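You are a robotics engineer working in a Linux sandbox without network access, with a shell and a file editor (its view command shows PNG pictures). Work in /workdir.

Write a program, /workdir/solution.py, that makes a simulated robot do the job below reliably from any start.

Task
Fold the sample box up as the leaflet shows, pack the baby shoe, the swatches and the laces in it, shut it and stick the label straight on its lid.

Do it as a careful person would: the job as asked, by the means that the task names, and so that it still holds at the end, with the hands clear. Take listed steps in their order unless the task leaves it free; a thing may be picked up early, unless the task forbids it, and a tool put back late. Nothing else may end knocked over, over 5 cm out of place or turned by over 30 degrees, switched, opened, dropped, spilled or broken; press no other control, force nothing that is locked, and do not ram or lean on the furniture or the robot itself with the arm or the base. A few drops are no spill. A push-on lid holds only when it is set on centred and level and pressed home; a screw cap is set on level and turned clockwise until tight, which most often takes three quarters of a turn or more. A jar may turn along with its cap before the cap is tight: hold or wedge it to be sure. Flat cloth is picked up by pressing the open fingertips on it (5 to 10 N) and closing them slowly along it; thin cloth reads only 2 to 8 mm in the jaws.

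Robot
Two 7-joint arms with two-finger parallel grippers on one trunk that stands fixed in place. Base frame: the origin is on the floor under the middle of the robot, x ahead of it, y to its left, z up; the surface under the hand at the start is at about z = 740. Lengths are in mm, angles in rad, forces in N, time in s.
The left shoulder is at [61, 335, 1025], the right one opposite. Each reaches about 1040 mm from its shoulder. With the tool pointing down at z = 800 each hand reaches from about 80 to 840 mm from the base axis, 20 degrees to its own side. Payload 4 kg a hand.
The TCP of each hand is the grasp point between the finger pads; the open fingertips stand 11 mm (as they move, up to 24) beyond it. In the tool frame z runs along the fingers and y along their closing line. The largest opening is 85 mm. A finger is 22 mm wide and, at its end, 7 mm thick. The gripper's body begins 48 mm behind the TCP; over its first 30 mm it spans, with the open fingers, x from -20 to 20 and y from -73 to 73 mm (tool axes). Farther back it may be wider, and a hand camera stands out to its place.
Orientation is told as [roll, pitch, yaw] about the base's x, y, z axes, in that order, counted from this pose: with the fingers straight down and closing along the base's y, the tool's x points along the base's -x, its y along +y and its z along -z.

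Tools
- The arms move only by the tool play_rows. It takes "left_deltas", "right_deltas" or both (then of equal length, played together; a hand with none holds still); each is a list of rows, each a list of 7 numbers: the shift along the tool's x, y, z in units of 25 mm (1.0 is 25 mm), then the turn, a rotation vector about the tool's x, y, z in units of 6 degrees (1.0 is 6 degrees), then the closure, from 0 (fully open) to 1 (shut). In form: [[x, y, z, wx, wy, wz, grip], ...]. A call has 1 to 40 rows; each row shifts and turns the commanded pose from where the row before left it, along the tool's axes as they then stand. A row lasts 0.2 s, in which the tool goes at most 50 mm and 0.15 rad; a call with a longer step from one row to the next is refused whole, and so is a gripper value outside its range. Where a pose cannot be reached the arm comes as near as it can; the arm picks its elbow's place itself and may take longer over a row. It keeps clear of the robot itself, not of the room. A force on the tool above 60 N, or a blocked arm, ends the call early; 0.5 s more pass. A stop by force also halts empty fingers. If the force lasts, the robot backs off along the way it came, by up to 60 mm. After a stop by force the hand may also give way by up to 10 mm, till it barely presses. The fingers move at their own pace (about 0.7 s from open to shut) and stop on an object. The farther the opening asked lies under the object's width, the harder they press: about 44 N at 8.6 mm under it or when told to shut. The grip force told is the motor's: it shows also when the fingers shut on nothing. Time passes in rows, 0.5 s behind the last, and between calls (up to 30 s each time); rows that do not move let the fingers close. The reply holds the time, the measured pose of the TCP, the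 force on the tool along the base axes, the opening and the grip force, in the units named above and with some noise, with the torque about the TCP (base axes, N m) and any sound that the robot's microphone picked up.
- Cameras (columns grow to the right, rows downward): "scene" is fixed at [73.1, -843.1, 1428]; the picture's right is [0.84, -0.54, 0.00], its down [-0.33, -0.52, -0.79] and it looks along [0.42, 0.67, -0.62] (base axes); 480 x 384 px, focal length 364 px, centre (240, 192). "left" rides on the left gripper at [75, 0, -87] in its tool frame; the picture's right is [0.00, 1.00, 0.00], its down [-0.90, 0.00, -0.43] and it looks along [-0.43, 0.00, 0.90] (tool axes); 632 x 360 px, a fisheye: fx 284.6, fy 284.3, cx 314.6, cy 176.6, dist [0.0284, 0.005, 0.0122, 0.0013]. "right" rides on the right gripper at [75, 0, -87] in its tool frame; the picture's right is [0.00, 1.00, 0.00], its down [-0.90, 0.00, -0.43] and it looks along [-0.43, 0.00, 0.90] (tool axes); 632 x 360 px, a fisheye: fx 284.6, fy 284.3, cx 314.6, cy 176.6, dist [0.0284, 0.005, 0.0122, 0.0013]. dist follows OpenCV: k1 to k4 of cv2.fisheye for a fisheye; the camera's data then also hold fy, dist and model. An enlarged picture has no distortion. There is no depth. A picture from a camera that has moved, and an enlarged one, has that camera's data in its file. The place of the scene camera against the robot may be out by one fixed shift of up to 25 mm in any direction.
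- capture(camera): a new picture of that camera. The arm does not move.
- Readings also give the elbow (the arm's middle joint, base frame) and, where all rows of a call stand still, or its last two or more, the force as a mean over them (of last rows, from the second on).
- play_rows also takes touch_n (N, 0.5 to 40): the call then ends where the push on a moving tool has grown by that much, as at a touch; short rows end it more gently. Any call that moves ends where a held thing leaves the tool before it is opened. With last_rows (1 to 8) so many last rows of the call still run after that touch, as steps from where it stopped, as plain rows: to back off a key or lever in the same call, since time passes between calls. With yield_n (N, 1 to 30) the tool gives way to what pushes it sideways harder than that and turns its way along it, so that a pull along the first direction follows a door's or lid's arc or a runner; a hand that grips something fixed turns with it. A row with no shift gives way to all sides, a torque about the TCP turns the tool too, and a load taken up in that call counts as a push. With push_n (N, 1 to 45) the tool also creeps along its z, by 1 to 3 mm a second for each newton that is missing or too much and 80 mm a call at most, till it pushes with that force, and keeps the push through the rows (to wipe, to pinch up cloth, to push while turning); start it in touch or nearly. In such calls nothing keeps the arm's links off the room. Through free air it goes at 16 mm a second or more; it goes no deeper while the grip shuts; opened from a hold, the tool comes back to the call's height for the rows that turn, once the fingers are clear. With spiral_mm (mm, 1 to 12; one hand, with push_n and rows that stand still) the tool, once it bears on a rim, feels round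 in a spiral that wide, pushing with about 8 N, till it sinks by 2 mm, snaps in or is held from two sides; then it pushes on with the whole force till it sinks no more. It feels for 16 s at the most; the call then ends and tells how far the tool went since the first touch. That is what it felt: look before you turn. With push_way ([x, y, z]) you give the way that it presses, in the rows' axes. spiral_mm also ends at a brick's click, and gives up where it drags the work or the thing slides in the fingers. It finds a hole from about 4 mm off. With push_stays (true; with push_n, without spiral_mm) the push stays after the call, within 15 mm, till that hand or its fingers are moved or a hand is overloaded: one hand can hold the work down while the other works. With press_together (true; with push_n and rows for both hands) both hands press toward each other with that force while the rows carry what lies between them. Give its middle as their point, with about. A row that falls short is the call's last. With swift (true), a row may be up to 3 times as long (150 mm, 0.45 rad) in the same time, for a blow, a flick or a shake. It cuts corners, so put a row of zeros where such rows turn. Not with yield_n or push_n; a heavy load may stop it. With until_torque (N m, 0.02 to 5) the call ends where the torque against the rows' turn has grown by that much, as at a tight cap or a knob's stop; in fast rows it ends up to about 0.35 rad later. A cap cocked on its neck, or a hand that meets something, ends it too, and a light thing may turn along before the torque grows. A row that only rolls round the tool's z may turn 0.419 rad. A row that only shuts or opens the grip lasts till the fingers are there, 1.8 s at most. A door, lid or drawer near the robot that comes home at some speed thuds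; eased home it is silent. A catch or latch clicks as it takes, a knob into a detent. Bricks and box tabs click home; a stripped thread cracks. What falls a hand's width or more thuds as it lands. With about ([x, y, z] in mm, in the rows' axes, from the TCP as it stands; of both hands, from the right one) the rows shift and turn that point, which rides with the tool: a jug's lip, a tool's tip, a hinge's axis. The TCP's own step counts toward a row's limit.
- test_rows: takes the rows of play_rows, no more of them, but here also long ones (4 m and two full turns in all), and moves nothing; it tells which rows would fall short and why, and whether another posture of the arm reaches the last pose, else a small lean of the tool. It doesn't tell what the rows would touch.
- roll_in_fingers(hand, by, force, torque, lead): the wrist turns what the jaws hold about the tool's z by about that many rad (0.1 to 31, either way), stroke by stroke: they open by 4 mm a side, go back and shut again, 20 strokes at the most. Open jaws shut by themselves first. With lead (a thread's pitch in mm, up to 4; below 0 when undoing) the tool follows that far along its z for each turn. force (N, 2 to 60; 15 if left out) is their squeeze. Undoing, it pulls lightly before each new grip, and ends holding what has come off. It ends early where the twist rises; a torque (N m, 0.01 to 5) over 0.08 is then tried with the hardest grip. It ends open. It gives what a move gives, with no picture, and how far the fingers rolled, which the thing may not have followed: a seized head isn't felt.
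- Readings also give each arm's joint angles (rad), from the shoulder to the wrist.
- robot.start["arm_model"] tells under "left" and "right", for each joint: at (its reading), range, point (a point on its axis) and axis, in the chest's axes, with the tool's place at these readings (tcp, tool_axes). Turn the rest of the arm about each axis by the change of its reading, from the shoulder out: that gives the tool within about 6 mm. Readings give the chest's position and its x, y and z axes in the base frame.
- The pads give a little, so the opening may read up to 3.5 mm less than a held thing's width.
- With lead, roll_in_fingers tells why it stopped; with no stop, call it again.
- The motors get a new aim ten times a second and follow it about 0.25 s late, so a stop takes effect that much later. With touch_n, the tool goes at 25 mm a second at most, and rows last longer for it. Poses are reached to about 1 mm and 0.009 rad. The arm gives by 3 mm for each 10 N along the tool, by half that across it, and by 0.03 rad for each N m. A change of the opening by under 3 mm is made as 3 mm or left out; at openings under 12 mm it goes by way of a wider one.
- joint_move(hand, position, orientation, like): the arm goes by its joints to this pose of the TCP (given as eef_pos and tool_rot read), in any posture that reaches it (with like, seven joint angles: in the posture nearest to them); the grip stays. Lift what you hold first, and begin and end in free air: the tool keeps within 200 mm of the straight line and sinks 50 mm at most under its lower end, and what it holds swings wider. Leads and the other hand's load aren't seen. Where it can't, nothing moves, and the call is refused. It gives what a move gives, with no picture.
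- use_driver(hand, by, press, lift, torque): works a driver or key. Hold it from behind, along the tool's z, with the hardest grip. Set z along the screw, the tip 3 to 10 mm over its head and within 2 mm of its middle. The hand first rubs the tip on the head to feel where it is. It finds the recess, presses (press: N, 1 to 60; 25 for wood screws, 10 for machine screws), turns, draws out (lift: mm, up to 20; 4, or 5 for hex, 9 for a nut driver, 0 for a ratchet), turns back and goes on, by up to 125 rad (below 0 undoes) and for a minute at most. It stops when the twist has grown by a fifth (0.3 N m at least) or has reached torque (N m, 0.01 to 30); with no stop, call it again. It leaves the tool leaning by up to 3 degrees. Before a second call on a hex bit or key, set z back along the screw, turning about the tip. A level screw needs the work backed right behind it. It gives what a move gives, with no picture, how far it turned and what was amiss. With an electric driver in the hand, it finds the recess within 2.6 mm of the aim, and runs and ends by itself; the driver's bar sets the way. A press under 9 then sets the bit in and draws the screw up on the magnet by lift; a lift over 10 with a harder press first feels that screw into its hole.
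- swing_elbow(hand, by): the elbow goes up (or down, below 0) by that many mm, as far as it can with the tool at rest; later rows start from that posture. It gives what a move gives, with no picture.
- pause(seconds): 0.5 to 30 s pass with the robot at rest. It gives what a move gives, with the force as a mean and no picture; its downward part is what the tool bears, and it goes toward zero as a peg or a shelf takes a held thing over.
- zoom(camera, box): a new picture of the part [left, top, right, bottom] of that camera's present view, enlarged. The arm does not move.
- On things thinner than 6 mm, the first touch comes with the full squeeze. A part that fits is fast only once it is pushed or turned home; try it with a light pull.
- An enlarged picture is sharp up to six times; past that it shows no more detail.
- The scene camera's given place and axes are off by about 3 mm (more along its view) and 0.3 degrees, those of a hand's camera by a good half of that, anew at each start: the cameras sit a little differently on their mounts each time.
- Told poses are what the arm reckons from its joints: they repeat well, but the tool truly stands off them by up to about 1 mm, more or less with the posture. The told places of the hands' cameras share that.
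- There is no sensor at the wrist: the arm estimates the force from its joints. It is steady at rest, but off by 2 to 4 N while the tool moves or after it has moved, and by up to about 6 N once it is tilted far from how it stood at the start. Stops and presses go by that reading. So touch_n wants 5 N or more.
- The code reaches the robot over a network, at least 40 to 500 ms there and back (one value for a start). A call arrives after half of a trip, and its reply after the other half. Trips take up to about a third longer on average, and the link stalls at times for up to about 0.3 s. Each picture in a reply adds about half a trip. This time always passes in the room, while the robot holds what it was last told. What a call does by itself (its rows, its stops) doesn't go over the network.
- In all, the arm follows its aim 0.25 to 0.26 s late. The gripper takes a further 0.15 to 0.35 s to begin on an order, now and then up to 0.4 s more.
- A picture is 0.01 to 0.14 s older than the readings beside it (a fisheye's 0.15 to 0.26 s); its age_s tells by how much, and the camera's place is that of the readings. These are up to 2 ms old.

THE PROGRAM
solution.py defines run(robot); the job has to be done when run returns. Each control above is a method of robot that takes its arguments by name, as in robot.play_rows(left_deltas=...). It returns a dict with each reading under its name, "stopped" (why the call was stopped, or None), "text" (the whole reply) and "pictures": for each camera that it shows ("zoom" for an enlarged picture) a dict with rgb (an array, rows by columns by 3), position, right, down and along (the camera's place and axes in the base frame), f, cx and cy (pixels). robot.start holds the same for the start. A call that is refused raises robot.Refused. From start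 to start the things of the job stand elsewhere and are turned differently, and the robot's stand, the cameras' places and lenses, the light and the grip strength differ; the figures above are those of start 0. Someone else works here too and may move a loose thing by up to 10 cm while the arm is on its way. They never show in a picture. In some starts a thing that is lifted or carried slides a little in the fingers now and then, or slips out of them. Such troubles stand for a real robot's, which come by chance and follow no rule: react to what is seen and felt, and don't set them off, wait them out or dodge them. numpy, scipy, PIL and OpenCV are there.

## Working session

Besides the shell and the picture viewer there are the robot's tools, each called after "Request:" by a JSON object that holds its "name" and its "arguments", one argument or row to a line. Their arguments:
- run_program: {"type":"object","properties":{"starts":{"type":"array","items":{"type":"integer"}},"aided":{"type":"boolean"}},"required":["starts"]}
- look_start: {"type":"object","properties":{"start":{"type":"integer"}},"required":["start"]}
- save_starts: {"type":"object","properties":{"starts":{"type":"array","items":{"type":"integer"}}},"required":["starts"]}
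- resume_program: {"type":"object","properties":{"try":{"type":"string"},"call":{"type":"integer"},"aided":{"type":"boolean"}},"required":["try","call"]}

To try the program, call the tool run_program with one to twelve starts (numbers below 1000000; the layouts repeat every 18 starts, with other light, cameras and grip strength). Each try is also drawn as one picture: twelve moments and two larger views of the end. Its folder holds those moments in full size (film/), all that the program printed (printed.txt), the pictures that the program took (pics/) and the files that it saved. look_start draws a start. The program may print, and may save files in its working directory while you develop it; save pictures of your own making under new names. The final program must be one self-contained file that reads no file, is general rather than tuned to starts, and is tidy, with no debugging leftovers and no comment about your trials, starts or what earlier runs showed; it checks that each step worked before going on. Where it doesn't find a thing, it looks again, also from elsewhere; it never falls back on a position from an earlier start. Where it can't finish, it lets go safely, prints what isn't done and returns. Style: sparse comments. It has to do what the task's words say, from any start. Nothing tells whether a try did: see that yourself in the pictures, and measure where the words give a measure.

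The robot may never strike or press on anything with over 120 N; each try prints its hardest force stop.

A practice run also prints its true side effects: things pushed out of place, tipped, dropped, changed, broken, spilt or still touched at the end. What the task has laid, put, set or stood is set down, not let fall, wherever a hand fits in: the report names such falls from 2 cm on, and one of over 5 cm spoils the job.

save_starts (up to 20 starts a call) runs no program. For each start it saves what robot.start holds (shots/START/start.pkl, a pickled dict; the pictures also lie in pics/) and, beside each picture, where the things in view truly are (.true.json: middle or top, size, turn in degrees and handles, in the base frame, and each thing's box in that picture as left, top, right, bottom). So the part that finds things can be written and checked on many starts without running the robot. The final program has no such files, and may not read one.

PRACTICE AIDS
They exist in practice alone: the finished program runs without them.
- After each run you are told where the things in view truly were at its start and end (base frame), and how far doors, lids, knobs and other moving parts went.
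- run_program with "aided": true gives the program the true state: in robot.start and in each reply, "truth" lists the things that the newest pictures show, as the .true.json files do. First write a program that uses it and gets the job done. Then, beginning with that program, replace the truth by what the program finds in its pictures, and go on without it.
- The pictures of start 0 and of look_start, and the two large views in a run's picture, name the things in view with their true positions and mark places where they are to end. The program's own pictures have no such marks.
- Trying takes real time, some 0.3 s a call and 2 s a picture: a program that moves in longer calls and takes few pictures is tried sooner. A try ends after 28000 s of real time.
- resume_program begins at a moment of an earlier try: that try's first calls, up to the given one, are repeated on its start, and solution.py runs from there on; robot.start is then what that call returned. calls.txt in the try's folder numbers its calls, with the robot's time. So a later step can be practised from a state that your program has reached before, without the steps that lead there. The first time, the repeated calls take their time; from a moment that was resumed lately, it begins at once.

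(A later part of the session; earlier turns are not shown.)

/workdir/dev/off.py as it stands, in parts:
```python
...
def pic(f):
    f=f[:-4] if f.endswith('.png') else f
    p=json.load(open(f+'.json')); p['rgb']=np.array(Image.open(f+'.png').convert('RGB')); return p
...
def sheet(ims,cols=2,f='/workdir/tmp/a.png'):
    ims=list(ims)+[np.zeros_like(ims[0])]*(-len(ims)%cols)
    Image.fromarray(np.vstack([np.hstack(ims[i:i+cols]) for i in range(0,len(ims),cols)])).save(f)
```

Request:
{"name": "run_program", "arguments": {
  "starts": [0,2,4,6,7,8],
  "aided": true
}}

```text
start 0: the program ran to its end; ended at 585 s after 281 calls; force stops 0; side effects: none; picture: runs/045_start0/film.png
truly, at the start (base frame, mm): sample box middle [514.0, -91.0, 741.0], turned -85.0 degrees; baby shoe middle [385.0, -427.0, 762.0], turned -132.0 degrees; sample box inside top [518.0, -90.0, 743.0], turned -85.0 degrees; swatches middle [559.0, -394.0, 748.0], turned 166.0 degrees; laces middle [342.0, 80.0, 749.0], turned 142.0 degrees; label middle [548.0, 233.0, 815.0], turned -120.0 degrees; sample box left wall top middle [498.0, 74.0, 741.0], turned to 0.0 degrees (shut 90.0, open 0.0); sample box left inner wall middle [495.0, 110.0, 741.0], turned to 0.0 degrees (shut 90.0, open 0.0); sample box left outer wall middle [502.0, 36.0, 741.0], turned to 0.0 degrees (shut 90.0, open 0.0); sample box left front ear middle [406.0, 18.0, 741.0], turned to -0.0 degrees (shut 90.0, open 0.0); label feeder middle [580.0, 214.0, 777.0], turned -120.0 degrees; football boot middle [483.0, -558.0, 775.0], turned 90.0 degrees; sample box left back ear middle [599.0, 37.0, 741.0], turned to 0.0 degrees (shut 90.0, open 0.0); sample box right inner wall middle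 [533.0, -291.0, 741.0], turned to 0.0 degrees (shut 90.0, open 0.0); sample box front wall middle [417.0, -100.0, 741.0], turned to 0.0 degrees (shut 90.0, open 0.0); sample box right wall top middle [530.0, -255.0, 741.0], turned to 0.0 degrees (shut 90.0, open 0.0)
truly, at the end (base frame, mm): label middle [477.0, -141.0, 809.0], turned -82.0 degrees; sample box right wall top middle [479.0, -212.0, 810.0], turned to 81.5 degrees (shut 90.0, open 0.0); sample box right outer wall middle [479.0, -215.0, 776.0], turned to 89.7 degrees (shut 90.0, open 0.0); sample box right lid wing middle [479.0, -199.0, 782.0], turned to 101.1 degrees (shut 90.0, open 0.0); label feeder middle [580.0, 214.0, 777.0], turned -120.0 degrees; sample box lid middle [474.0, -122.0, 807.0], turned to 91.1 degrees (shut 90.0, open 0.0); sample box back wall middle [537.0, -118.0, 776.0], turned to 91.0 degrees (shut 90.0, open 0.0); sample box front wall middle [409.0, -125.0, 775.0], turned to 89.4 degrees (shut 90.0, open 0.0); football boot middle [483.0, -558.0, 775.0], turned 90.0 degrees; leaflet middle [759.0, -466.0, 873.0], turned -90.0 degrees; sample box left wall top middle [468.0, -32.0, 810.0], turned to 88.5 degrees (shut 90.0, open 0.0); sample box left lid wing middle [470.0, -46.0, 782.0], turned to 103.2 degrees (shut 90.0, open 0.0); sample box left inner wall middle [469.0, -35.0, 776.0], turned to 90.9 degrees (shut 90.0, open 0.0); sample box left outer wall middle [468.0, -28.0, 776.0], turned to 89.6 degrees (shut 90.0, open 0.0)
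truly, parts that move: sample box left wall top turns from 90 (shut) to 0 (open) degrees: 0 at the start, 0 to 90.1 on the way, 88.5 at the end; sample box left inner wall turns from 90 (shut) to 0 (open) degrees: 0 at the start, 0 to 136.3 on the way, 90.9 at the end; sample box left outer wall turns from 90 (shut) to 0 (open) degrees: 0 at the start, -0.1 to 90.4 on the way, 89.6 at the end; sample box left front ear turns from 90 (shut) to 0 (open) degrees: -0 at the start, -0 to 171.4 on the way, 89.6 at the end; sample box left back ear turns from 90 (shut) to 0 (open) degrees: 0 at the start, 0 to 172 on the way, 89.6 at the end; sample box right inner wall turns from 90 (shut) to 0 (open) degrees: 0 at the start, 0 to 132.4 on the way, 97.8 at the end; sample box front wall turns from 90 (shut) to 0 (open) degrees: 0 at the start, 0 to 140.9 on the way, 89.4 at the end; sample box right wall top turns from 90 (shut) to 0 (open) degrees: 0 at the start, -0.7 to 84.6 on the way, 81.5 at the end

start 2: the program ran to its end; ended at 557 s after 275 calls; force stops 0; side effects: none; picture: runs/045_start2/film.png
truly, at the start (base frame, mm): sample box middle [400.0, 37.0, 741.0], turned -74.0 degrees; baby shoe middle [383.0, -278.0, 762.0], turned -141.0 degrees; sample box inside top [404.0, 38.0, 743.0], turned -74.0 degrees; swatches middle [564.0, -266.0, 748.0], turned -74.0 degrees; laces middle [315.0, 320.0, 749.0], turned -136.0 degrees; label middle [536.0, 310.0, 815.0], turned -62.0 degrees; sample box left back ear middle [460.0, 178.0, 741.0], turned to 0.0 degrees (shut 90.0, open 0.0); sample box left lid wing middle [558.0, 194.0, 741.0], turned to 0.0 degrees (shut 90.0, open 0.0); label feeder middle [569.0, 327.0, 777.0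], turned -62.0 degrees; sample box back wall middle [494.0, 64.0, 741.0], turned to -0.0 degrees (shut 90.0, open 0.0); sample box lid middle [587.0, 90.0, 741.0], turned to -0.0 degrees (shut 90.0, open 0.0); sample box left outer wall middle [365.0, 159.0, 741.0], turned to 0.0 degrees (shut 90.0, open 0.0); sample box left wall top middle [355.0, 195.0, 741.0], turned to 0.0 degrees (shut 90.0, open 0.0); sample box left inner wall middle [344.0, 231.0, 741.0], turned to 0.0 degrees (shut 90.0, open 0.0); sample box tuck flap middle [676.0, 115.0, 741.0], turned to -0.0 degrees (shut 90.0, open 0.0); sample box right inner wall middle [455.0, -157.0, 741.0], turned to 0.0 degrees (shut 90.0, open 0.0)
truly, at the end (base frame, mm): sample box middle [447.0, 78.0, 741.0], turned -99.0 degrees; baby shoe middle [488.0, 80.0, 765.0], turned 164.0 degrees; sample box inside top [451.0, 78.0, 743.0], turned -99.0 degrees; swatches middle [439.0, 89.0, 751.0], turned -16.0 degrees; laces middle [392.0, 72.0, 754.0], turned 81.0 degrees; label middle [536.0, 310.0, 815.0], turned -62.0 degrees; sample box tuck flap middle [379.0, 89.0, 872.0], turned to 51.6 degrees (shut 90.0, open 0.0); sample box lid middle [458.0, 76.0, 845.0], turned to 54.2 degrees (shut 90.0, open 0.0); sample box right lid wing middle [431.0, 3.0, 825.0], turned to 101.2 degrees (shut 90.0, open 0.0); sample box left lid wing middle [455.0, 154.0, 825.0], turned to 103.1 degrees (shut 90.0, open 0.0); sample box right wall top middle [433.0, -11.0, 810.0], turned to 86.3 degrees (shut 90.0, open 0.0); sample box front wall middle [384.0, 88.0, 775.0], turned to 90.9 degrees (shut 90.0, open 0.0); sample box left wall top middle [461.0, 167.0, 810.0], turned to 86.9 degrees (shut 90.0, open 0.0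); sample box right inner wall middle [433.0, -7.0, 776.0], turned to 93.0 degrees (shut 90.0, open 0.0); sample box right outer wall middle [432.0, -14.0, 776.0], turned to 89.6 degrees (shut 90.0, open 0.0); sample box left inner wall middle [460.0, 164.0, 776.0], turned to 92.5 degrees (shut 90.0, open 0.0)
truly, parts that move: sample box left back ear turns from 90 (shut) to 0 (open) degrees: 0 at the start, -1.4 to 172 on the way, 89.6 at the end; sample box left lid wing turns from 90 (shut) to 0 (open) degrees: 0 at the start, -1.4 to 172 on the way, 103.1 at the end; sample box back wall turns from 90 (shut) to 0 (open) degrees: -0 at the start, -0.7 to 135.3 on the way, 91.1 at the end; sample box lid turns from 90 (shut) to 0 (open) degrees: -0 at the start, -48.9 to 87.5 on the way, 54.2 at the end; sample box left outer wall turns from 90 (shut) to 0 (open) degrees: 0 at the start, -0.1 to 90.4 on the way, 89.6 at the end; sample box left wall top turns from 90 (shut) to 0 (open) degrees: 0 at the start, 0 to 89.3 on the way, 86.9 at the end; sample box left inner wall turns from 90 (shut) to 0 (open) degrees: 0 at the start, 0 to 136.6 on the way, 92.5 at the end; sample box tuck flap turns from 90 (shut) to 0 (open) degrees: -0 at the start, -0 to 114.6 on the way, 51.6 at the end
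Stopped: the lid does not stay shut. Not done: shutting the box, labelling it.

start 4: the program ran to its end; ended at 610 s after 283 calls; force stops 0; side effects: none; picture: runs/045_start4/film.png
truly, at the start (base frame, mm): sample box middle [404.0, -1.0, 741.0], turned -58.0 degrees; baby shoe middle [358.0, -312.0, 762.0], turned -43.0 degrees; sample box inside top [407.0, 1.0, 743.0], turned -58.0 degrees; swatches middle [500.0, -305.0, 748.0], turned -75.0 degrees; laces middle [352.0, 358.0, 749.0], turned 72.0 degrees; label middle [502.0, 319.0, 815.0], turned -71.0 degrees; sample box right inner wall middle [510.0, -172.0, 741.0], turned to 0.0 degrees (shut 90.0, open 0.0); sample box right wall top middle [491.0, -141.0, 741.0], turned to 0.0 degrees (shut 90.0, open 0.0); sample box right outer wall middle [471.0, -109.0, 741.0], turned to 0.0 degrees (shut 90.0, open 0.0); sample box right front ear middle [384.0, -153.0, 741.0], turned to -0.0 degrees (shut 90.0, open 0.0); sample box right back ear middle [549.0, -51.0, 741.0], turned to 0.0 degrees (shut 90.0, open 0.0); label feeder middle [537.0, 331.0, 777.0], turned -71.0 degrees; sample box left lid wing middle [514.0, 193.0, 741.0], turned to 0.0 degrees (shut 90.0, open 0.0); leaflet middle [734.0, -362.0, 873.0], turned -92.0 degrees; sample box left back ear middle [424.0, 151.0, 741.0], turned to 0.0 degrees (shut 90.0, open 0.0); sample box front wall middle [321.0, -52.0, 741.0], turned to 0.0 degrees (shut 90.0, open 0.0)
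truly, at the end (base frame, mm): label middle [483.0, -38.0, 809.0], turned -85.0 degrees; label feeder middle [537.0, 331.0, 777.0], turned -71.0 degrees; football boot middle [433.0, -458.0, 775.0], turned 90.0 degrees; leaflet middle [734.0, -362.0, 873.0], turned -92.0 degrees; sample box right wall top middle [483.0, -108.0, 810.0], turned to 89.0 degrees (shut 90.0, open 0.0); sample box right outer wall middle [483.0, -112.0, 776.0], turned to 89.6 degrees (shut 90.0, open 0.0); sample box right inner wall middle [483.0, -104.0, 776.0], turned to 90.4 degrees (shut 90.0, open 0.0); sample box right lid wing middle [483.0, -95.0, 782.0], turned to 101.2 degrees (shut 90.0, open 0.0); sample box left wall top middle [480.0, 72.0, 810.0], turned to 89.4 degrees (shut 90.0, open 0.0); sample box left outer wall middle [480.0, 75.0, 776.0], turned to 89.6 degrees (shut 90.0, open 0.0); sample box left inner wall middle [480.0, 68.0, 776.0], turned to 90.0 degrees (shut 90.0, open 0.0); sample box left lid wing middle [481.0, 58.0, 782.0], turned to 103.2 degrees (shut 90.0, open 0.0); sample box lid middle [482.0, -18.0, 807.0], turned to 91.1 degrees (shut 90.0, open 0.0); sample box back wall middle [545.0, -17.0, 776.0], turned to 91.0 degrees (shut 90.0, open 0.0); sample box front wall middle [417.0, -19.0, 775.0], turned to 89.3 degrees (shut 90.0, open 0.0); shoe jack middle [475.0, -699.0, 793.0], turned 180.0 degrees
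truly, parts that move: sample box right inner wall turns from 90 (shut) to 0 (open) degrees: 0 at the start, 0 to 132.7 on the way, 90.4 at the end; sample box right wall top turns from 90 (shut) to 0 (open) degrees: 0 at the start, 0 to 90.8 on the way, 89 at the end; sample box right outer wall turns from 90 (shut) to 0 (open) degrees: 0 at the start, -2 to 90.5 on the way, 89.6 at the end; sample box right front ear turns from 90 (shut) to 0 (open) degrees: -0 at the start, -11.4 to 169.8 on the way, 89.6 at the end; sample box right back ear turns from 90 (shut) to 0 (open) degrees: 0 at the start, 0 to 172 on the way, 89.6 at the end; sample box left lid wing turns from 90 (shut) to 0 (open) degrees: 0 at the start, -1.5 to 172 on the way, 103.2 at the end; sample box left back ear turns from 90 (shut) to 0 (open) degrees: 0 at the start, 0 to 172 on the way, 89.6 at the end; sample box front wall turns from 90 (shut) to 0 (open) degrees: 0 at the start, 0 to 141.8 on the way, 89.3 at the end

start 6: the program ran to its end; ended at 473 s after 243 calls; force stops 0; side effects: none; picture: runs/045_start6/film.png
truly, at the start (base frame, mm): sample box middle [490.0, -49.0, 741.0], turned -69.0 degrees; baby shoe middle [459.0, -343.0, 762.0], turned 76.0 degrees; sample box inside top [493.0, -48.0, 743.0], turned -69.0 degrees; swatches middle [716.0, -307.0, 748.0], turned 154.0 degrees; laces middle [569.0, 400.0, 749.0], turned 6.0 degrees; label middle [738.0, 260.0, 815.0], turned -95.0 degrees; sample box right front ear middle [443.0, -195.0, 741.0], turned to -0.0 degrees (shut 90.0, open 0.0); sample box right wall top middle [550.0, -203.0, 741.0], turned to 0.0 degrees (shut 90.0, open 0.0); sample box right inner wall middle [563.0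, -237.0, 741.0], turned to 0.0 degrees (shut 90.0, open 0.0); sample box right outer wall middle [536.0, -168.0, 741.0], turned to 0.0 degrees (shut 90.0, open 0.0); sample box left inner wall middle [416.0, 138.0, 741.0], turned to 0.0 degrees (shut 90.0, open 0.0); sample box right back ear middle [623.0, -125.0, 741.0], turned to 0.0 degrees (shut 90.0, open 0.0); sample box front wall middle [399.0, -85.0, 741.0], turned to 0.0 degrees (shut 90.0, open 0.0); sample box left wall top middle [430.0, 104.0, 741.0], turned to 0.0 degrees (shut 90.0, open 0.0); sample box left back ear middle [537.0, 96.0, 741.0], turned to 0.0 degrees (shut 90.0, open 0.0); sample box left outer wall middle [443.0, 69.0, 741.0], turned to 0.0 degrees (shut 90.0, open 0.0)
truly, at the end (base frame, mm): sample box middle [466.0, 20.0, 741.0], turned -90.0 degrees; baby shoe middle [559.0, -324.0, 762.0], turned 82.0 degrees; sample box inside top [470.0, 20.0, 743.0], turned -90.0 degrees; swatches middle [716.0, -307.0, 748.0], turned 154.0 degrees; laces middle [569.0, 400.0, 749.0], turned 6.0 degrees; label middle [738.0, 260.0, 815.0], turned -95.0 degrees; sample box left wall top middle [466.0, 110.0, 810.0], turned to 89.1 degrees (shut 90.0, open 0.0); sample box left lid wing middle [557.0, 127.0, 867.0], turned to -1.3 degrees (shut 90.0, open 0.0); sample box left outer wall middle [466.0, 113.0, 776.0], turned to 89.6 degrees (shut 90.0, open 0.0); sample box left inner wall middle [466.0, 106.0, 776.0], turned to 90.3 degrees (shut 90.0, open 0.0); sample box left front ear middle [430.0, 110.0, 774.0], turned to 89.6 degrees (shut 90.0, open 0.0); sample box lid middle [557.0, 20.0, 866.0], turned to -23.7 degrees (shut 90.0, open 0.0); sample box tuck flap middle [595.0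, 20.0, 951.0], turned to 0.3 degrees (shut 90.0, open 0.0); sample box front wall middle [402.0, 19.0, 775.0], turned to 89.5 degrees (shut 90.0, open 0.0); sample box back wall middle [531.0, 20.0, 776.0], turned to 89.4 degrees (shut 90.0, open 0.0); football boot middle [583.0, -458.0, 775.0], turned 90.0 degrees
truly, parts that move: sample box right front ear turns from 90 (shut) to 0 (open) degrees: -0 at the start, -9.4 to 167.5 on the way, 89.6 at the end; sample box right wall top turns from 90 (shut) to 0 (open) degrees: 0 at the start, -0.1 to 84.3 on the way, 82.2 at the end; sample box right inner wall turns from 90 (shut) to 0 (open) degrees: 0 at the start, 0 to 132.7 on the way, 97.1 at the end; sample box right outer wall turns from 90 (shut) to 0 (open) degrees: 0 at the start, -1.7 to 90.4 on the way, 89.6 at the end; sample box left inner wall turns from 90 (shut) to 0 (open) degrees: 0 at the start, 0 to 136.3 on the way, 90.3 at the end; sample box right back ear turns from 90 (shut) to 0 (open) degrees: 0 at the start, -0.7 to 172 on the way, 89.6 at the end; sample box front wall turns from 90 (shut) to 0 (open) degrees: 0 at the start, 0 to 140.8 on the way, 89.5 at the end; sample box left wall top turns from 90 (shut) to 0 (open) degrees: 0 at the start, 0 to 91.2 on the way, 89.1 at the end
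Stopped: the baby shoe cannot be got into the box. Not done: packing the baby shoe, packing the swatches, packing the laces, shutting the box, labelling it.

start 7: the program ran to its end; ended at 588 s after 297 calls; force stops 0; side effects: none; picture: runs/045_start7/film.png
truly, at the start (base frame, mm): sample box middle [369.0, -43.0, 741.0], turned -75.0 degrees; baby shoe middle [396.0, -361.0, 762.0], turned -121.0 degrees; sample box inside top [372.0, -42.0, 743.0], turned -75.0 degrees; swatches middle [576.0, -399.0, 748.0], turned -3.0 degrees; laces middle [376.0, 272.0, 749.0], turned 129.0 degrees; label middle [565.0, 297.0, 815.0], turned -123.0 degrees; sample box right inner wall middle [420.0, -238.0, 741.0], turned to 0.0 degrees (shut 90.0, open 0.0); sample box right back ear middle [492.0, -133.0, 741.0], turned to 0.0 degrees (shut 90.0, open 0.0); sample box right wall top middle [410.0, -202.0, 741.0], turned to 0.0 degrees (shut 90.0, open 0.0); label feeder middle [596.0, 277.0, 777.0], turned -123.0 degrees; sample box right outer wall middle [401.0, -166.0, 741.0], turned to 0.0 degrees (shut 90.0, open 0.0); sample box right lid wing middle [585.0, -97.0, 741.0], turned to 0.0 degrees (shut 90.0, open 0.0); sample box left lid wing middle [530.0, 111.0, 741.0], turned to 0.0 degrees (shut 90.0, open 0.0); sample box left back ear middle [432.0, 97.0, 741.0], turned to 0.0 degrees (shut 90.0, open 0.0); leaflet middle [739.0, -425.0, 873.0], turned -90.0 degrees; sample box right front ear middle [305.0, -182.0, 741.0], turned to -0.0 degrees (shut 90.0, open 0.0)
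truly, at the end (base frame, mm): sample box middle [461.0, -54.0, 741.0], turned -94.0 degrees; baby shoe middle [495.0, -52.0, 765.0], turned -179.0 degrees; sample box inside top [465.0, -55.0, 743.0], turned -94.0 degrees; swatches middle [449.0, -57.0, 751.0], turned -6.0 degrees; laces middle [408.0, -52.0, 755.0], turned 86.0 degrees; label middle [565.0, 297.0, 815.0], turned -123.0 degrees; sample box lid middle [464.0, -54.0, 819.0], turned to 81.9 degrees (shut 90.0, open 0.0); sample box tuck flap middle [401.0, -50.0, 797.0], turned to 96.0 degrees (shut 90.0, open 0.0); sample box right wall top middle [455.0, -144.0, 810.0], turned to 88.5 degrees (shut 90.0, open 0.0); sample box right lid wing middle [454.0, -131.0, 794.0], turned to 100.8 degrees (shut 90.0, open 0.0); sample box left wall top middle [468.0, 36.0, 810.0], turned to 88.0 degrees (shut 90.0, open 0.0); sample box front wall middle [397.0, -50.0, 775.0], turned to 89.1 degrees (shut 90.0, open 0.0); sample box left lid wing middle [465.0, 22.0, 794.0], turned to 103.1 degrees (shut 90.0, open 0.0); sample box right inner wall middle [455.0, -140.0, 776.0], turned to 90.9 degrees (shut 90.0, open 0.0); sample box right outer wall middle [454.0, -148.0, 776.0], turned to 89.6 degrees (shut 90.0, open 0.0); sample box back wall middle [525.0, -59.0, 776.0], turned to 89.6 degrees (shut 90.0, open 0.0)
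truly, parts that move: sample box right inner wall turns from 90 (shut) to 0 (open) degrees: 0 at the start, 0 to 132.3 on the way, 90.9 at the end; sample box right back ear turns from 90 (shut) to 0 (open) degrees: 0 at the start, 0 to 172 on the way, 89.6 at the end; sample box right wall top turns from 90 (shut) to 0 (open) degrees: 0 at the start, -0.4 to 91.9 on the way, 88.5 at the end; sample box right outer wall turns from 90 (shut) to 0 (open) degrees: 0 at the start, -1.7 to 90.4 on the way, 89.6 at the end; sample box right lid wing turns from 90 (shut) to 0 (open) degrees: 0 at the start, -1.3 to 172 on the way, 100.8 at the end; sample box left lid wing turns from 90 (shut) to 0 (open) degrees: 0 at the start, -1.4 to 172 on the way, 103.1 at the end; sample box left back ear turns from 90 (shut) to 0 (open) degrees: 0 at the start, 0 to 172 on the way, 89.6 at the end; sample box right front ear turns from 90 (shut) to 0 (open) degrees: -0 at the start, -11.1 to 168.5 on the way, 89.6 at the end
Stopped: the lid does not stay shut. Not done: shutting the box, labelling it.

start 8: the program ran to its end; ended at 675 s after 283 calls; force stops 0; side effects: swatches was dropped, not set down; swatches was let fall 11 cm into its place; picture: runs/045_start8/film.png
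truly, at the start (base frame, mm): sample box middle [387.0, -6.0, 741.0], turned -94.0 degrees; baby shoe middle [378.0, -318.0, 762.0], turned -71.0 degrees; sample box inside top [391.0, -6.0, 743.0], turned -94.0 degrees; swatches middle [501.0, -303.0, 748.0], turned -14.0 degrees; laces middle [342.0, 334.0, 749.0], turned 126.0 degrees; label middle [545.0, 301.0, 815.0], turned -74.0 degrees; sample box right inner wall middle [373.0, -207.0, 741.0], turned to 0.0 degrees (shut 90.0, open 0.0); sample box right back ear middle [475.0, -131.0, 741.0], turned to 0.0 degrees (shut 90.0, open 0.0); sample box right wall top middle [376.0, -171.0, 741.0], turned to 0.0 degrees (shut 90.0, open 0.0); sample box right outer wall middle [378.0, -133.0, 741.0], turned to 0.0 degrees (shut 90.0, open 0.0); sample box right lid wing middle [574.0, -127.0, 741.0], turned to 0.0 degrees (shut 90.0, open 0.0); football boot middle [483.0, -458.0, 775.0], turned 90.0 degrees; leaflet middle [742.0, -367.0, 873.0], turned -91.0 degrees; sample box left wall top middle [399.0, 158.0, 741.0], turned to 0.0 degrees (shut 90.0, open 0.0); sample box left inner wall middle [402.0, 195.0, 741.0], turned to 0.0 degrees (shut 90.0, open 0.0); sample box left outer wall middle [396.0, 121.0, 741.0], turned to 0.0 degrees (shut 90.0, open 0.0)
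truly, at the end (base frame, mm): label middle [509.0, -15.0, 809.0], turned -85.0 degrees; label feeder middle [581.0, 311.0, 777.0], turned -74.0 degrees; football boot middle [483.0, -458.0, 775.0], turned 90.0 degrees; leaflet middle [742.0, -367.0, 873.0], turned -91.0 degrees; sample box left wall top middle [505.0, 94.0, 810.0], turned to 86.9 degrees (shut 90.0, open 0.0); sample box right wall top middle [509.0, -87.0, 810.0], turned to 85.3 degrees (shut 90.0, open 0.0); sample box left outer wall middle [505.0, 97.0, 776.0], turned to 89.6 degrees (shut 90.0, open 0.0); sample box left inner wall middle [505.0, 90.0, 776.0], turned to 92.4 degrees (shut 90.0, open 0.0); sample box right outer wall middle [509.0, -90.0, 776.0], turned to 89.6 degrees (shut 90.0, open 0.0); sample box left lid wing middle [506.0, 80.0, 782.0], turned to 103.2 degrees (shut 90.0, open 0.0); sample box right inner wall middle [509.0, -83.0, 777.0], turned to 94.0 degrees (shut 90.0, open 0.0); sample box lid middle [507.0, 3.0, 807.0], turned to 91.1 degrees (shut 90.0, open 0.0); sample box back wall middle [570.0, 5.0, 776.0], turned to 91.0 degrees (shut 90.0, open 0.0); sample box front wall middle [442.0, 2.0, 775.0], turned to 89.4 degrees (shut 90.0, open 0.0); shoe jack middle [525.0, -699.0, 793.0], turned 180.0 degrees
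truly, parts that move: sample box right inner wall turns from 90 (shut) to 0 (open) degrees: 0 at the start, 0 to 132.2 on the way, 94 at the end; sample box right back ear turns from 90 (shut) to 0 (open) degrees: 0 at the start, -0.7 to 172 on the way, 89.6 at the end; sample box right wall top turns from 90 (shut) to 0 (open) degrees: 0 at the start, -0.3 to 87.2 on the way, 85.3 at the end; sample box right outer wall turns from 90 (shut) to 0 (open) degrees: 0 at the start, -1.9 to 90.4 on the way, 89.6 at the end; sample box right lid wing turns from 90 (shut) to 0 (open) degrees: 0 at the start, -1.5 to 172 on the way, 101.6 at the end; sample box left wall top turns from 90 (shut) to 0 (open) degrees: 0 at the start, 0 to 88.5 on the way, 86.9 at the end; sample box left inner wall turns from 90 (shut) to 0 (open) degrees: 0 at the start, 0 to 134.7 on the way, 92.4 at the end; sample box left outer wall turns from 90 (shut) to 0 (open) degrees: 0 at the start, -0.1 to 90.4 on the way, 89.6 at the end
```

```bash
cd /workdir; echo == 6; grep -A200 "in tray baby" runs/045_start6/log.txt | grep -v -E "spot shape|^box" | head -32 | cut -c1-150; echo == 8;  grep -A40 "in tray swatches" runs/045_start8/log.txt | grep -v -E "spot shape|^box" | head -16 | cut -c1-150;  for s in 2 7 0 4 8; do echo == $s; grep -E "^(slid|tuck|lid 66|shut|ajar|laid|   label)" runs/045_start$s/log.txt | cut -c1-150; done
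```

```text
== 6
in tray baby shoe 0 t255 box-2,-0,-0/0
   grip 14.99 376.90 -12 -10 -192.00 
   spot baby shoe 0.81 (461.6,-340.5,166.0) T(459,-343,166)
   grip 8.69 439.42 0 -10 -194.00 
   spot baby shoe 0.69 (462.6,-340.7,166.0) T(459,-343,166)
   grip 8.49 440.37 0 -10 -194.00 
gripped t272 r[480.9 -344.4 758.7] d[-1 -1 -1] f[-1 -2 2] w32.8
 !! t280 right hand out of reach, approached as far as the arm can: row 7 (row 7: joint 6, 7 at its end (1 is at the shoulder); short by 10.0 mm and 0
 !! t281 right hand out of reach, approached as far as the arm can: row 1 (row 1: joint 6, 7 at its end (1 is at the shoulder); short by 13.0 mm and 0
rim t281 r[-8.7 -290.1 138.4] d[0 0 0] f[1 -2 1] w32.8 box-2,-0,-0/0 RT82
 !! t281 right hand out of reach, approached as far as the arm can: row 1 (row 1: joint 6, 7 at its end (1 is at the shoulder); short by 18.0 mm and 0
 !! t286 stopped in row 6 (right hand): the force on the tool changed by as much as was asked; the commanded pose now lies on the row's line, as far a
in tray baby shoe 0 t300 box-2,-0,-0/0
   grip 8.49 440.37 0 -10 -194.00 
   spot baby shoe 0.68 (461.6,-340.5,168.0) T(458,-342,167)
   grip 9.26 437.73 0 -10 -192.00 
gripped t313 r[479.5 -343.5 759.1] d[-0 -1 -1] f[0 -3 2] w32.8
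 !! t320 right hand out of reach, approached as far as the arm can: row 7 (row 7: joint 6, 7 at its end (1 is at the shoulder); short by 11.0 mm and 0
 !! t321 right hand out of reach, approached as far as the arm can: row 1 (row 1: joint 6, 7 at its end (1 is at the shoulder); short by 13.0 mm and 0
rim t321 r[-10.0 -289.4 139.4] d[0 0 0] f[0 -4 1] w32.8 box-2,-0,-0/0
 !! t322 right hand out of reach, approached as far as the arm can: row 1 (row 1: joint 6, 7 at its end (1 is at the shoulder); short by 18.0 mm and 0
 !! t327 stopped in row 6 (right hand): the force on the tool changed by as much as was asked; the commanded pose now lies on the row's line, as far a
in tray baby shoe 0 t339 box-2,-1,-0/0
   grip 9.26 437.73 0 -10 -192.00 
   spot baby shoe 0.69 (461.4,-341.5,170.0) T(458,-343,169)
   grip 8.91 435.72 0 -10 -190.00 
gripped t352 r[478.7 -344.2 759.8] d[0 -0 -2] f[-1 -2 4] w32.3
 !! t360 right hand out of reach, approached as far as the arm can: row 7 (row 7: joint 6, 7 at its end (1 is at the shoulder); short by 4.0 mm and 0.
 !! t360 right hand out of reach, approached as far as the arm can: row 1 (row 1: joint 6, 7 at its end (1 is at the shoulder); short by 13.0 mm and 0
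rim t360 r[-10.7 -288.2 140.0] d[0 0 0] f[1 -2 1] w32.3 box-2,-1,-0/0
 !! t361 right hand out of reach, approached as far as the arm can: row 1 (row 1: joint 6, 7 at its end (1 is at the shoulder); short by 18.0 mm and 0
 !! t366 stopped in row 6 (right hand): the force on the tool changed by as much as was asked; the commanded pose now lies on the row's line, as far a
== 8
in tray swatches 825 t374 box-1,-0,0/0
   grip 28.27 443.91 0 0 -14.00 
   spot swatches 0.88 (499.8,-304.2,76.0) T(501,-303,76)
   grip 29.26 443.63 0 0 -14.00 
gripped t389 r[500.5 -304.6 743.8] d[-1 0 -1] f[-0 0 1] w65.9
 !! t399 stopped in row 10 (right hand): the held thing left the tool; the commanded pose is now the measured one
rim t404 r[-28.2 -3.5 19.7] d[0 1 -2] f[-0 -1 6] box-1,-0,0/0
in tray swatches 1927 t412 box0,0,-0/0
in tray laces 0 t419 box-1,0,-0/0
   grip 78.47 288.21 0 0 36.00 
   spot laces 0.83 (340.8,333.6,126.0) T(342,334,126)
   grip 81.67 285.37 0 0 36.00 
gripped t434 l[340.8 333.9 744.2] d[-0 -0 -1] f[4 -0 -1] w76.0
slid t450 l[-42.2 -1.6 23.9] d[2 2 -17] f[-7 4 30] w76.0 box-1,0,-0/0
in tray laces 1008 t460 box-1,0,-0/0
upright t477 l[66.0 -39.4 208.5] d[-2 -1 -8] f[6 1 11] w2.9 box5,0,-0/0 B91 Lid-0
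== 2
slid t290 r[21.8 17.6 24.9] d[-1 0 1] f[-0 0 0] w32.7 box-2,2,0/0
slid t334 r[-8.9 -2.5 7.0] d[1 -1 -1] f[-4 1 2] w66.3 box2,2,2/0
slid t378 l[-43.1 -4.4 29.2] d[3 4 -19] f[-12 7 36] w69.9 box-1,1,0/0
tuck t455 l[19.8 61.1 148.6] d[0 1 -1] f[1 0 4] w6.3 r[-17.4 35.9 162.0] d[2 -1 -4] f[-4 -2 8] box4,1,1/1 Lid30 T115
lid 66 t458 l[-16.9 62.5 104.1] d[-4 -0 -1] f[6 -0 4] w6.3 r[-57.1 35.8 87.6] d[3 -1 -0] f[-5 1 1] box8,4,3/0 Lid66
shut t470 r[-32.7 2.1 91.8] d[-3 -2 -25] f[-7 -7 42] box-23,77,-1/7 Lid76
ajar 1.00 t492 box-1,2,-0/0
shut t500 r[-37.0 0.1 73.5] d[1 -0 -10] f[-5 -5 19] box-1,2,-0/0 F91 Lid87 T39
ajar 1.00 t521 box2,1,-0/0
shut t529 r[-35.8 -1.0 73.4] d[-0 1 -13] f[-5 -7 24] box3,2,-0/0 Lid88 T34
ajar 0.89 t550 box12,1,-0/0
== 7
slid t316 r[18.6 18.2 29.7] d[2 -0 -4] f[0 -1 7] w30.4 box-1,-1,-0/0
slid t382 r[-9.1 -2.5 7.7] d[1 -0 -2] f[-2 -0 -0] w66.0 box2,-1,1/0
slid t420 l[-43.6 -0.8 16.6] d[4 1 -10] f[-8 5 17] w75.9 box-1,-0,0/0
tuck t495 l[20.3 60.5 148.3] d[-0 1 -1] f[-3 -2 0] w6.0 r[-17.1 35.3 161.0] d[1 -0 -3] f[-2 1 8] box5,-2,3/0 Lid29 T115
lid 66 t499 l[-17.5 62.6 103.1] d[-3 -1 0] f[1 0 1] w6.0 r[-56.1 35.1 86.6] d[2 -0 0] f[-2 1 1] box11,3,4/0 Lid66 T112
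shut t509 r[-31.6 -0.4 86.5] d[-4 0 -19] f[-1 -9 42] box3,4,4/0 Lid83 T95 LW103
ajar 0.91 t528 box-0,-0,0/0
shut t536 r[-31.8 0.1 86.0] d[-4 -0 -23] f[-2 -8 46] box-0,-0,0/0 Lid85 T93
ajar 0.91 t554 box-1,-0,0/0
shut t562 r[-29.9 0.2 86.2] d[-6 -0 -26] f[-2 -11 51] box-1,-0,0/0 Lid87 T91
ajar 0.93 t581 box-0,0,0/0
== 0
slid t296 r[19.3 18.0 26.1] d[2 -0 -0] f[-0 0 3] w32.3 box-1,-1,-0/0
slid t341 r[-10.5 -0.9 9.9] d[3 -2 -4] f[-7 2 12] w65.9 box1,-1,1/0
slid t381 l[-42.9 -4.8 22.6] d[3 5 -16] f[-7 0 23] w76.2 box-1,0,0/0
tuck t459 l[20.8 61.5 149.4] d[-1 1 -2] f[0 -2 0] w6.1 r[-17.3 35.3 161.1] d[2 -0 -3] f[-3 2 8] box5,0,2/0 Lid29 T114
lid 66 t463 l[-16.4 63.2 104.2] d[-4 -1 -1] f[5 -1 0] w6.1 r[-55.9 35.4 87.5] d[2 -0 -0] f[-3 3 2] box10,3,3/0 Lid66
shut t473 r[-35.3 0.0 68.2] d[-1 -0 -1] f[1 1 3] box1,4,3/0 Lid91 T89 RI98 LW103
ajar 0.00 t494 box-1,0,1/0
laid t529 l[-37.1 34.3 94.2] d[-1 0 0] f[0 0 -3] box-3,20,1/0
laid t534 l[-41.0 32.7 93.8] d[-2 0 1] f[1 1 -3] box-3,20,1/0
   label (475.9,-140.8,7.3) (475.1,-121.1,3.3) T(477,-141,8)
== 4
slid t313 r[22.3 17.7 27.0] d[-1 0 -1] f[-0 1 -0] w32.3 box0,-1,0/0
slid t361 r[-8.2 -3.0 7.9] d[0 0 -2] f[-4 -1 5] w65.9 box3,0,2/0
slid t404 l[-42.5 0.5 7.8] d[2 -0 -1] f[-5 -0 4] w76.0 box3,-1,-2/0
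tuck t485 l[19.8 61.4 149.4] d[0 1 -2] f[-0 -4 3] w6.0 r[-17.5 35.4 161.0] d[2 -0 -3] f[-4 -1 8] box4,-1,2/1 Lid30 T115
lid 66 t488 l[-17.5 63.3 104.2] d[-3 -1 -1] f[5 -2 2] w6.0 r[-57.1 35.2 86.5] d[3 -0 1] f[-4 0 2] box9,2,3/0 Lid66
shut t499 r[-35.6 -1.5 67.6] d[-0 1 -0] f[-1 -0 5] box-1,3,2/0 Lid91 T89 LW103
ajar 0.00 t520 box0,1,0/0
laid t556 l[-37.3 34.3 94.0] d[-1 0 1] f[-1 -2 -2] box-2,21,0/0
laid t561 l[-38.7 34.2 93.4] d[-1 0 1] f[-1 -1 -1] box-2,21,0/0
   label (480.7,-38.2,4.5) (481.4,-19.0,0.8) T(483,-38,5)
== 8
slid t353 r[21.0 18.6 30.7] d[0 -1 -0] f[2 -2 2] w34.0 box-1,-0,0/0
slid t450 l[-42.2 -1.6 23.9] d[2 2 -17] f[-7 4 30] w76.0 box-1,0,-0/0
tuck t538 l[19.5 60.6 148.8] d[0 1 -1] f[8 -2 5] w6.5 r[-16.7 35.9 162.9] d[1 -1 -5] f[-4 -2 8] box3,-1,2/2 Lid31 T113
lid 66 t542 l[-17.9 62.3 103.8] d[-3 -0 -1] f[14 -3 3] w6.5 r[-57.0 36.2 87.6] d[3 -1 -0] f[-2 1 1] box8,3,3/0 Lid66
shut t554 r[-35.7 -0.3 68.0] d[-0 0 -1] f[1 1 2] box-7,12,2/0 Lid91 T89
ajar 0.00 t577 box-0,-0,-0/0
laid t616 l[-38.9 34.3 94.2] d[1 0 0] f[6 -2 3] box-2,20,-0/0 LW103
laid t622 l[-37.6 34.0 94.2] d[-0 0 0] f[6 -2 2] box-2,20,-0/0
   label (507.3,-15.9,5.3) (507.3,1.8,1.3) T(509,-15,5)
```

```bash
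cd /workdir; for s in 0 4 8; do grep -A12 "^up " runs/045_start$s/log.txt | grep "spot shape" | head -4; done; grep -E "^(35[0-9]|1[45][0-9]) " runs/045_start6/calls.txt | head -3 | cut -c1-300; p(){ ls runs/045_start$1/pics/*$2.png; }; python3 - <<'E'
import sys; sys.path.insert(0,'/workdir/dev')
from off import *
ims=[]
for s in (0,8):
    fs=sorted(glob.glob('/workdir/runs/045_start%d/pics/*right.png'%s))
    ims+=[pic(f)['rgb'][:,130:500] for f in fs[-3:-1]]
for s in (0,2,7,8):
    fs=sorted(glob.glob('/workdir/runs/045_start%d/pics/*left.png'%s))
    ims+=[pic(f)['rgb'][:,130:500] for f in (fs[-4:-3]+fs[-2:-1] if s in(0,8) else fs[-3:-2]+fs[-1:])]
sheet(ims,4)
E
```

```text
   spot shape 1.0 0.82 (481.3,-142.0,-0.5) T(475,-121,4)
   spot shape 1.0 0.89 (480.0,-140.9,3.5) T(475,-121,4)
   spot shape 0.5 0.71 (475.4,-121.5,3.3) T(474,-122,3)
   spot shape 0.8 0.76 (480.5,-140.5,7.1) T(474,-122,3)
   spot shape 0.9 0.81 (484.5,-39.9,-2.0) T(483,-17,1)
   spot shape 0.7 0.89 (485.0,-38.0,1.0) T(483,-17,1)
   spot shape 0.4 0.76 (482.0,-18.7,0.9) T(482,-18,1)
   spot shape 0.8 0.79 (481.4,-38.1,4.6) T(482,-18,1)
   spot shape 0.9 0.79 (507.0,-18.5,-1.8) T(507,3,1)
   spot shape 0.9 0.85 (510.5,-16.7,0.6) T(507,3,1)
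   spot shape 0.4 0.69 (507.2,2.2,1.3) T(507,3,1)
   spot shape 0.7 0.76 (507.2,-15.9,5.1) T(507,3,1)
140 279.8 s play_rows
141 280.6 s play_rows
142 281.4 s play_rows
```

View /workdir/tmp/a.png

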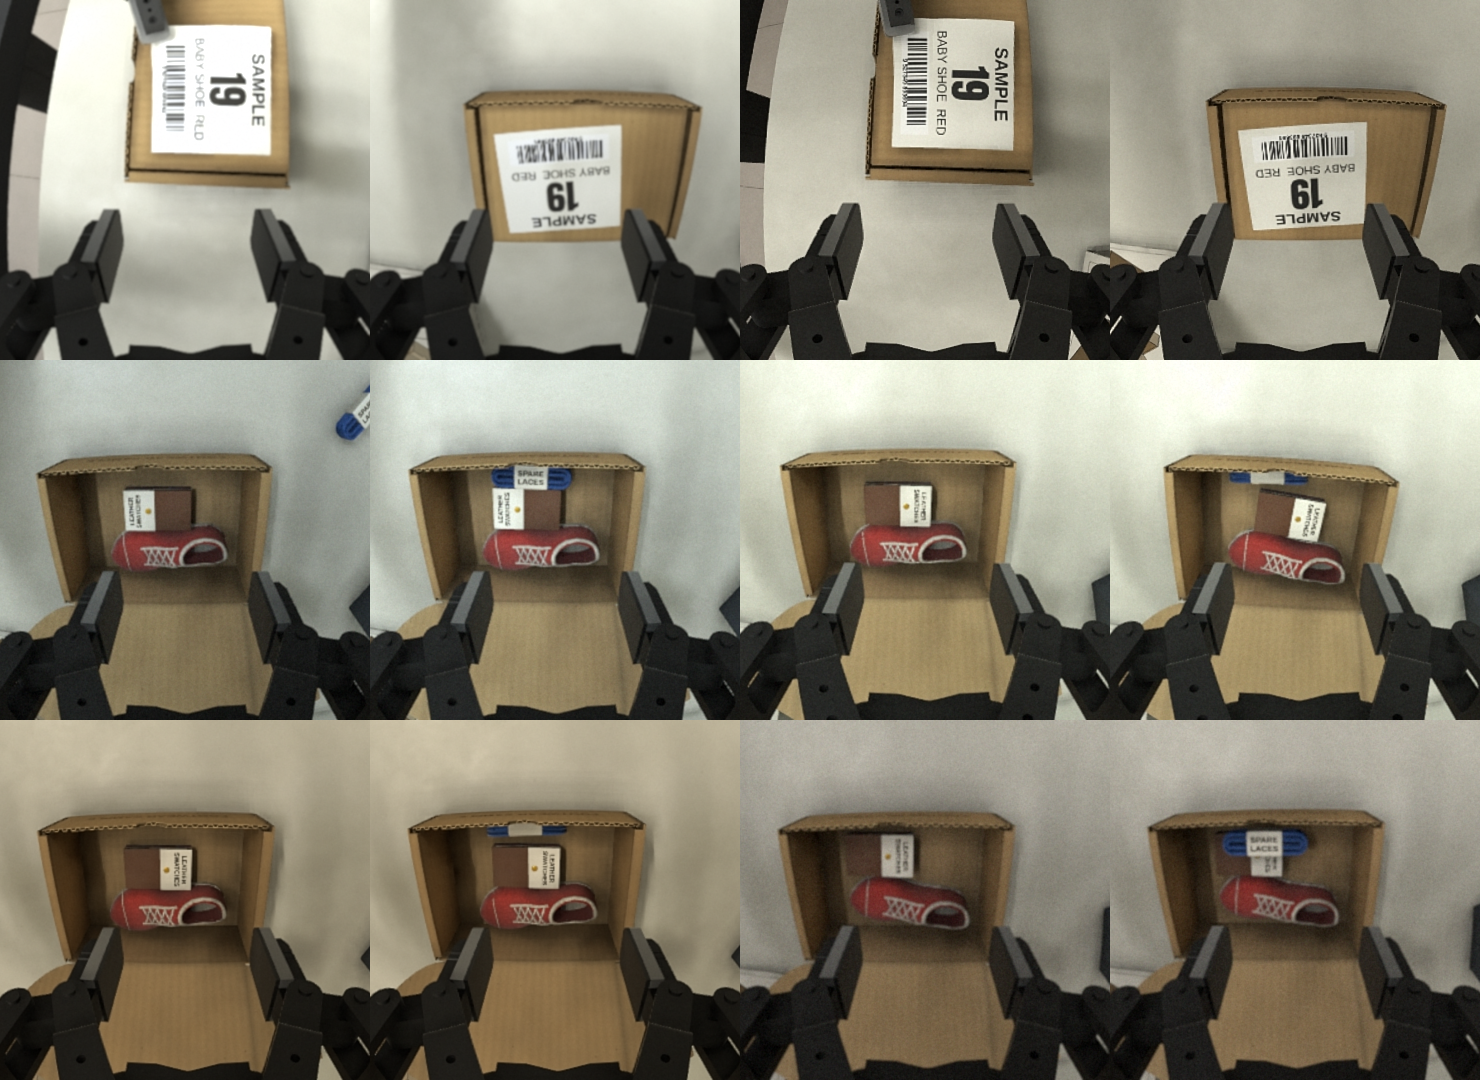

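```bash
cd /workdir; ls runs/045_start6/film runs/045_start6 | tr '\n' ' '; grep -m2 "out of reach" runs/045_start6/log.txt; grep -c "out of reach" runs/04[45]*/log.txt; cat runs/045_start6/pics/$(ls runs/045_start6/pics | grep json | tail -1) | head -c 600; cat dev/fake.py | head -40; cat dev/kin.py
```

```text
runs/045_start6: calls.txt film film.png log.txt pics printed.txt solution.py  runs/045_start6/film: 00_0s.png 01_30s.png 02_51s.png 03_82s.png 04_111s.png 05_135s.png 06_170s.png 07_210s.png 08_262s.png 09_327s.png 10_387s.png 11_473s.png  !! t280 right hand out of reach, approached as far as the arm can: row 7 (row 7: joint 6, 7 at its end (1 is at the shoulder); short by 10.0 mm and 0.122 rad)
 !! t281 right hand out of reach, approached as far as the arm can: row 1 (row 1: joint 6, 7 at its end (1 is at the shoulder); short by 13.0 mm and 0.035 rad)
runs/044_start1/log.txt:0
runs/044_start12/log.txt:0
runs/044_start3/log.txt:0
runs/044_start5/log.txt:0
runs/045_start0/log.txt:1
runs/045_start2/log.txt:0
runs/045_start4/log.txt:0
runs/045_start6/log.txt:12
runs/045_start7/log.txt:0
runs/045_start8/log.txt:0
{"position": [653.2, -297.8, 942.2], "right": [0.0016, -0.9847, 0.174], "down": [-0.9006, 0.0743, 0.4282], "along": [-0.4346, -0.1574, -0.8867], "f": 284.6, "cx": 314.6, "cy": 176.6, "fy": 284.3, "dist": [0.0284, 0.005, 0.0122, 0.0013], "model": "fisheye", "age_s": 0.169}"""Kinematic stand-in for the robot: follows rows by IK, reports limits. usage: fake.py start..."""
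import sys,pickle,json,importlib.util
sys.path.insert(0,'/workdir/dev')
from kin import *
from lay import things
import os
NEAR=int(os.environ.get('NEAR',45))
class Fake:
    class Refused(Exception): pass
    def __init__(s,n):
        s.start=pickle.load(open('/workdir/shots/%d/start.pkl'%n,'rb')); s.T=list(things(n).values()); s.start['truth']=s.T
        s.K={h:Kin(h,s.start) for h in ('left','right')}; s.q={h:V(*s.start[h+'_joint angles']) for h in s.K}
        s.P={h:(V(*s.start[h+'_eef_pos']),Rot.from_euler('xyz',s.start[h+'_tool_rot']).as_matrix()@R0) for h in s.K}
        s.g={h:85. for h in s.K}; s.t=0; s.pref={h:q.copy() for h,q in s.q.items()}
    def reply(s,txt=''):
        r={'t':s.t,'stopped':None,'text':txt,'truth':s.T}
        for h in s.K:
            p,M=s.P[h]
            r.update({h+'_eef_pos':p,h+'_tool_rot':Rot.from_matrix(M@R0).as_euler('xyz'),h+'_wrist_force':[0,0,0],h+'_ft_torque':[0,0,0],h+'_gripper_width':s.g[h],h+'_joint angles':s.q[h]})
        return r
    def body(s,h):
        p,M,ax,pt=s.K[h].fk(s.q[h]); el,wr=pt[3],p-M[:,2]*309
        t=np.linspace(0,1,14)[:,None]
        P=np.vstack([el+(wr-el)*t,wr+(p-M[:,2]*95-wr)*t,p+M@V(75,0,-90),p+M@V(0,45,-60),p+M@V(0,-45,-60),p+M@V(0,0,-25),p+M@V(0,0,10)])
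        return P,np.r_[np.full(28,45.),22,22,22,25,13]
    def play_rows(s,**kw):
        txt=[]; hs=[h for h in s.K if kw.get(h+'_deltas')]; n=len(kw[hs[0]+'_deltas']); worst={h:0 for h in hs}; lim={h:set() for h in hs}; near=(999,)
        for i in range(n):
            for h in hs:
                p,M=s.P[h]; r=V(*kw[h+'_deltas'][i]); k=3 if kw.get('swift') else 1
                assert np.linalg.norm(r[:3])<=2.0*k and np.linalg.norm(r[3:6])*math.radians(6)<=0.15*k and 0<=r[6]<=1,r
                p=p+M@r[:3]*25; M=M@turn(r[3:6],6); s.g[h]=85*(1-r[6]); s.P[h]=(p,M)
                s.q[h],e,a=s.K[h].ik(p,M,s.q[h],1,15); worst[h]=max(worst[h],round(e+a*3))
                lim[h]|={i+1 for i in range(7) if min(abs(s.q[h][i]-s.K[h].lim[i]))<0.05}
            (P,r),(Q,u)=s.body('left'),s.body('right')
            d=np.linalg.norm(P[:,None]-Q[None],axis=-1)-r[:,None]-u[None]
            near=min(near,(int(d.min()),*map(int,np.unravel_index(d.argmin(),d.shape))))
        for h in hs:
            if worst[h]>2 or lim[h]: txt.append('%s SHORT %d lim%s q%s'%(h,worst[h],sorted(lim[h]),np.degrees(s.q[h]).astype(int)))
        if near[0]<NEAR: txt.append('NEAR%s'%(near,))
import pickle,sys
sys.path.insert(0,'/workdir/dev')
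from core import *
S0=pickle.load(open('/workdir/shots/0/start.pkl','rb'))
class Kin:
    def __init__(s,h,st=S0):
        m=st['arm_model'][h]; s.at=V(*m['at']); s.ax=np.array([unit(a) for a in m['axis']]); s.pt=np.array(m['point'])+V(*st['chest position'])
        s.tcp=V(*m['tcp'])+V(*st['chest position']); s.R=np.array(m['tool_axes']).T; s.lim=np.array(m['range'])
    def fk(s,q):
        R=np.eye(3); t=np.zeros(3); ax=[];pt=[]
        for i in range(7):
            a=R@s.ax[i]; p=R@s.pt[i]+t; ax.append(a); pt.append(p)
            Q=cv2.Rodrigues(a*(q[i]-s.at[i]))[0]
            R=Q@R; t=Q@(t-p)+p
        return R@s.tcp+t,R@s.R,np.array(ax),np.array(pt)
    def ik(s,p,R,q,pref=None,n=60):
        q=q.copy()
        for _ in range(n):
            P,Q,ax,pt=s.fk(q)
            e=np.r_[(p-P)/300,rotvec(R@Q.T)]
            J=np.r_[np.cross(ax,P-pt).T/300,ax.T]
            Ji=J.T@np.linalg.inv(J@J.T+1e-4*np.eye(6))
            dq=Ji@e
            if pref is not None:
                up=np.r_[np.cross(ax[:3],pt[3]-pt[:3])[:,2]/420,0,0,0,0]
                m=0.35; g=np.maximum(0,s.lim[:,0]+m-q)-np.maximum(0,q-s.lim[:,1]+m)
                dq+=(np.eye(7)-np.linalg.pinv(J,1e-3)@J)@(up*0.02+g*0.2)*(1 if _<n-4 else 0)
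            dq*=min(1,0.3/max(1e-9,abs(dq).max()))
            q=np.clip(q+dq,s.lim[:,0],s.lim[:,1])
            if abs(dq).max()<1e-4: break
        return q,np.linalg.norm(e[:3])*300,np.degrees(np.linalg.norm(e[3:]))
```

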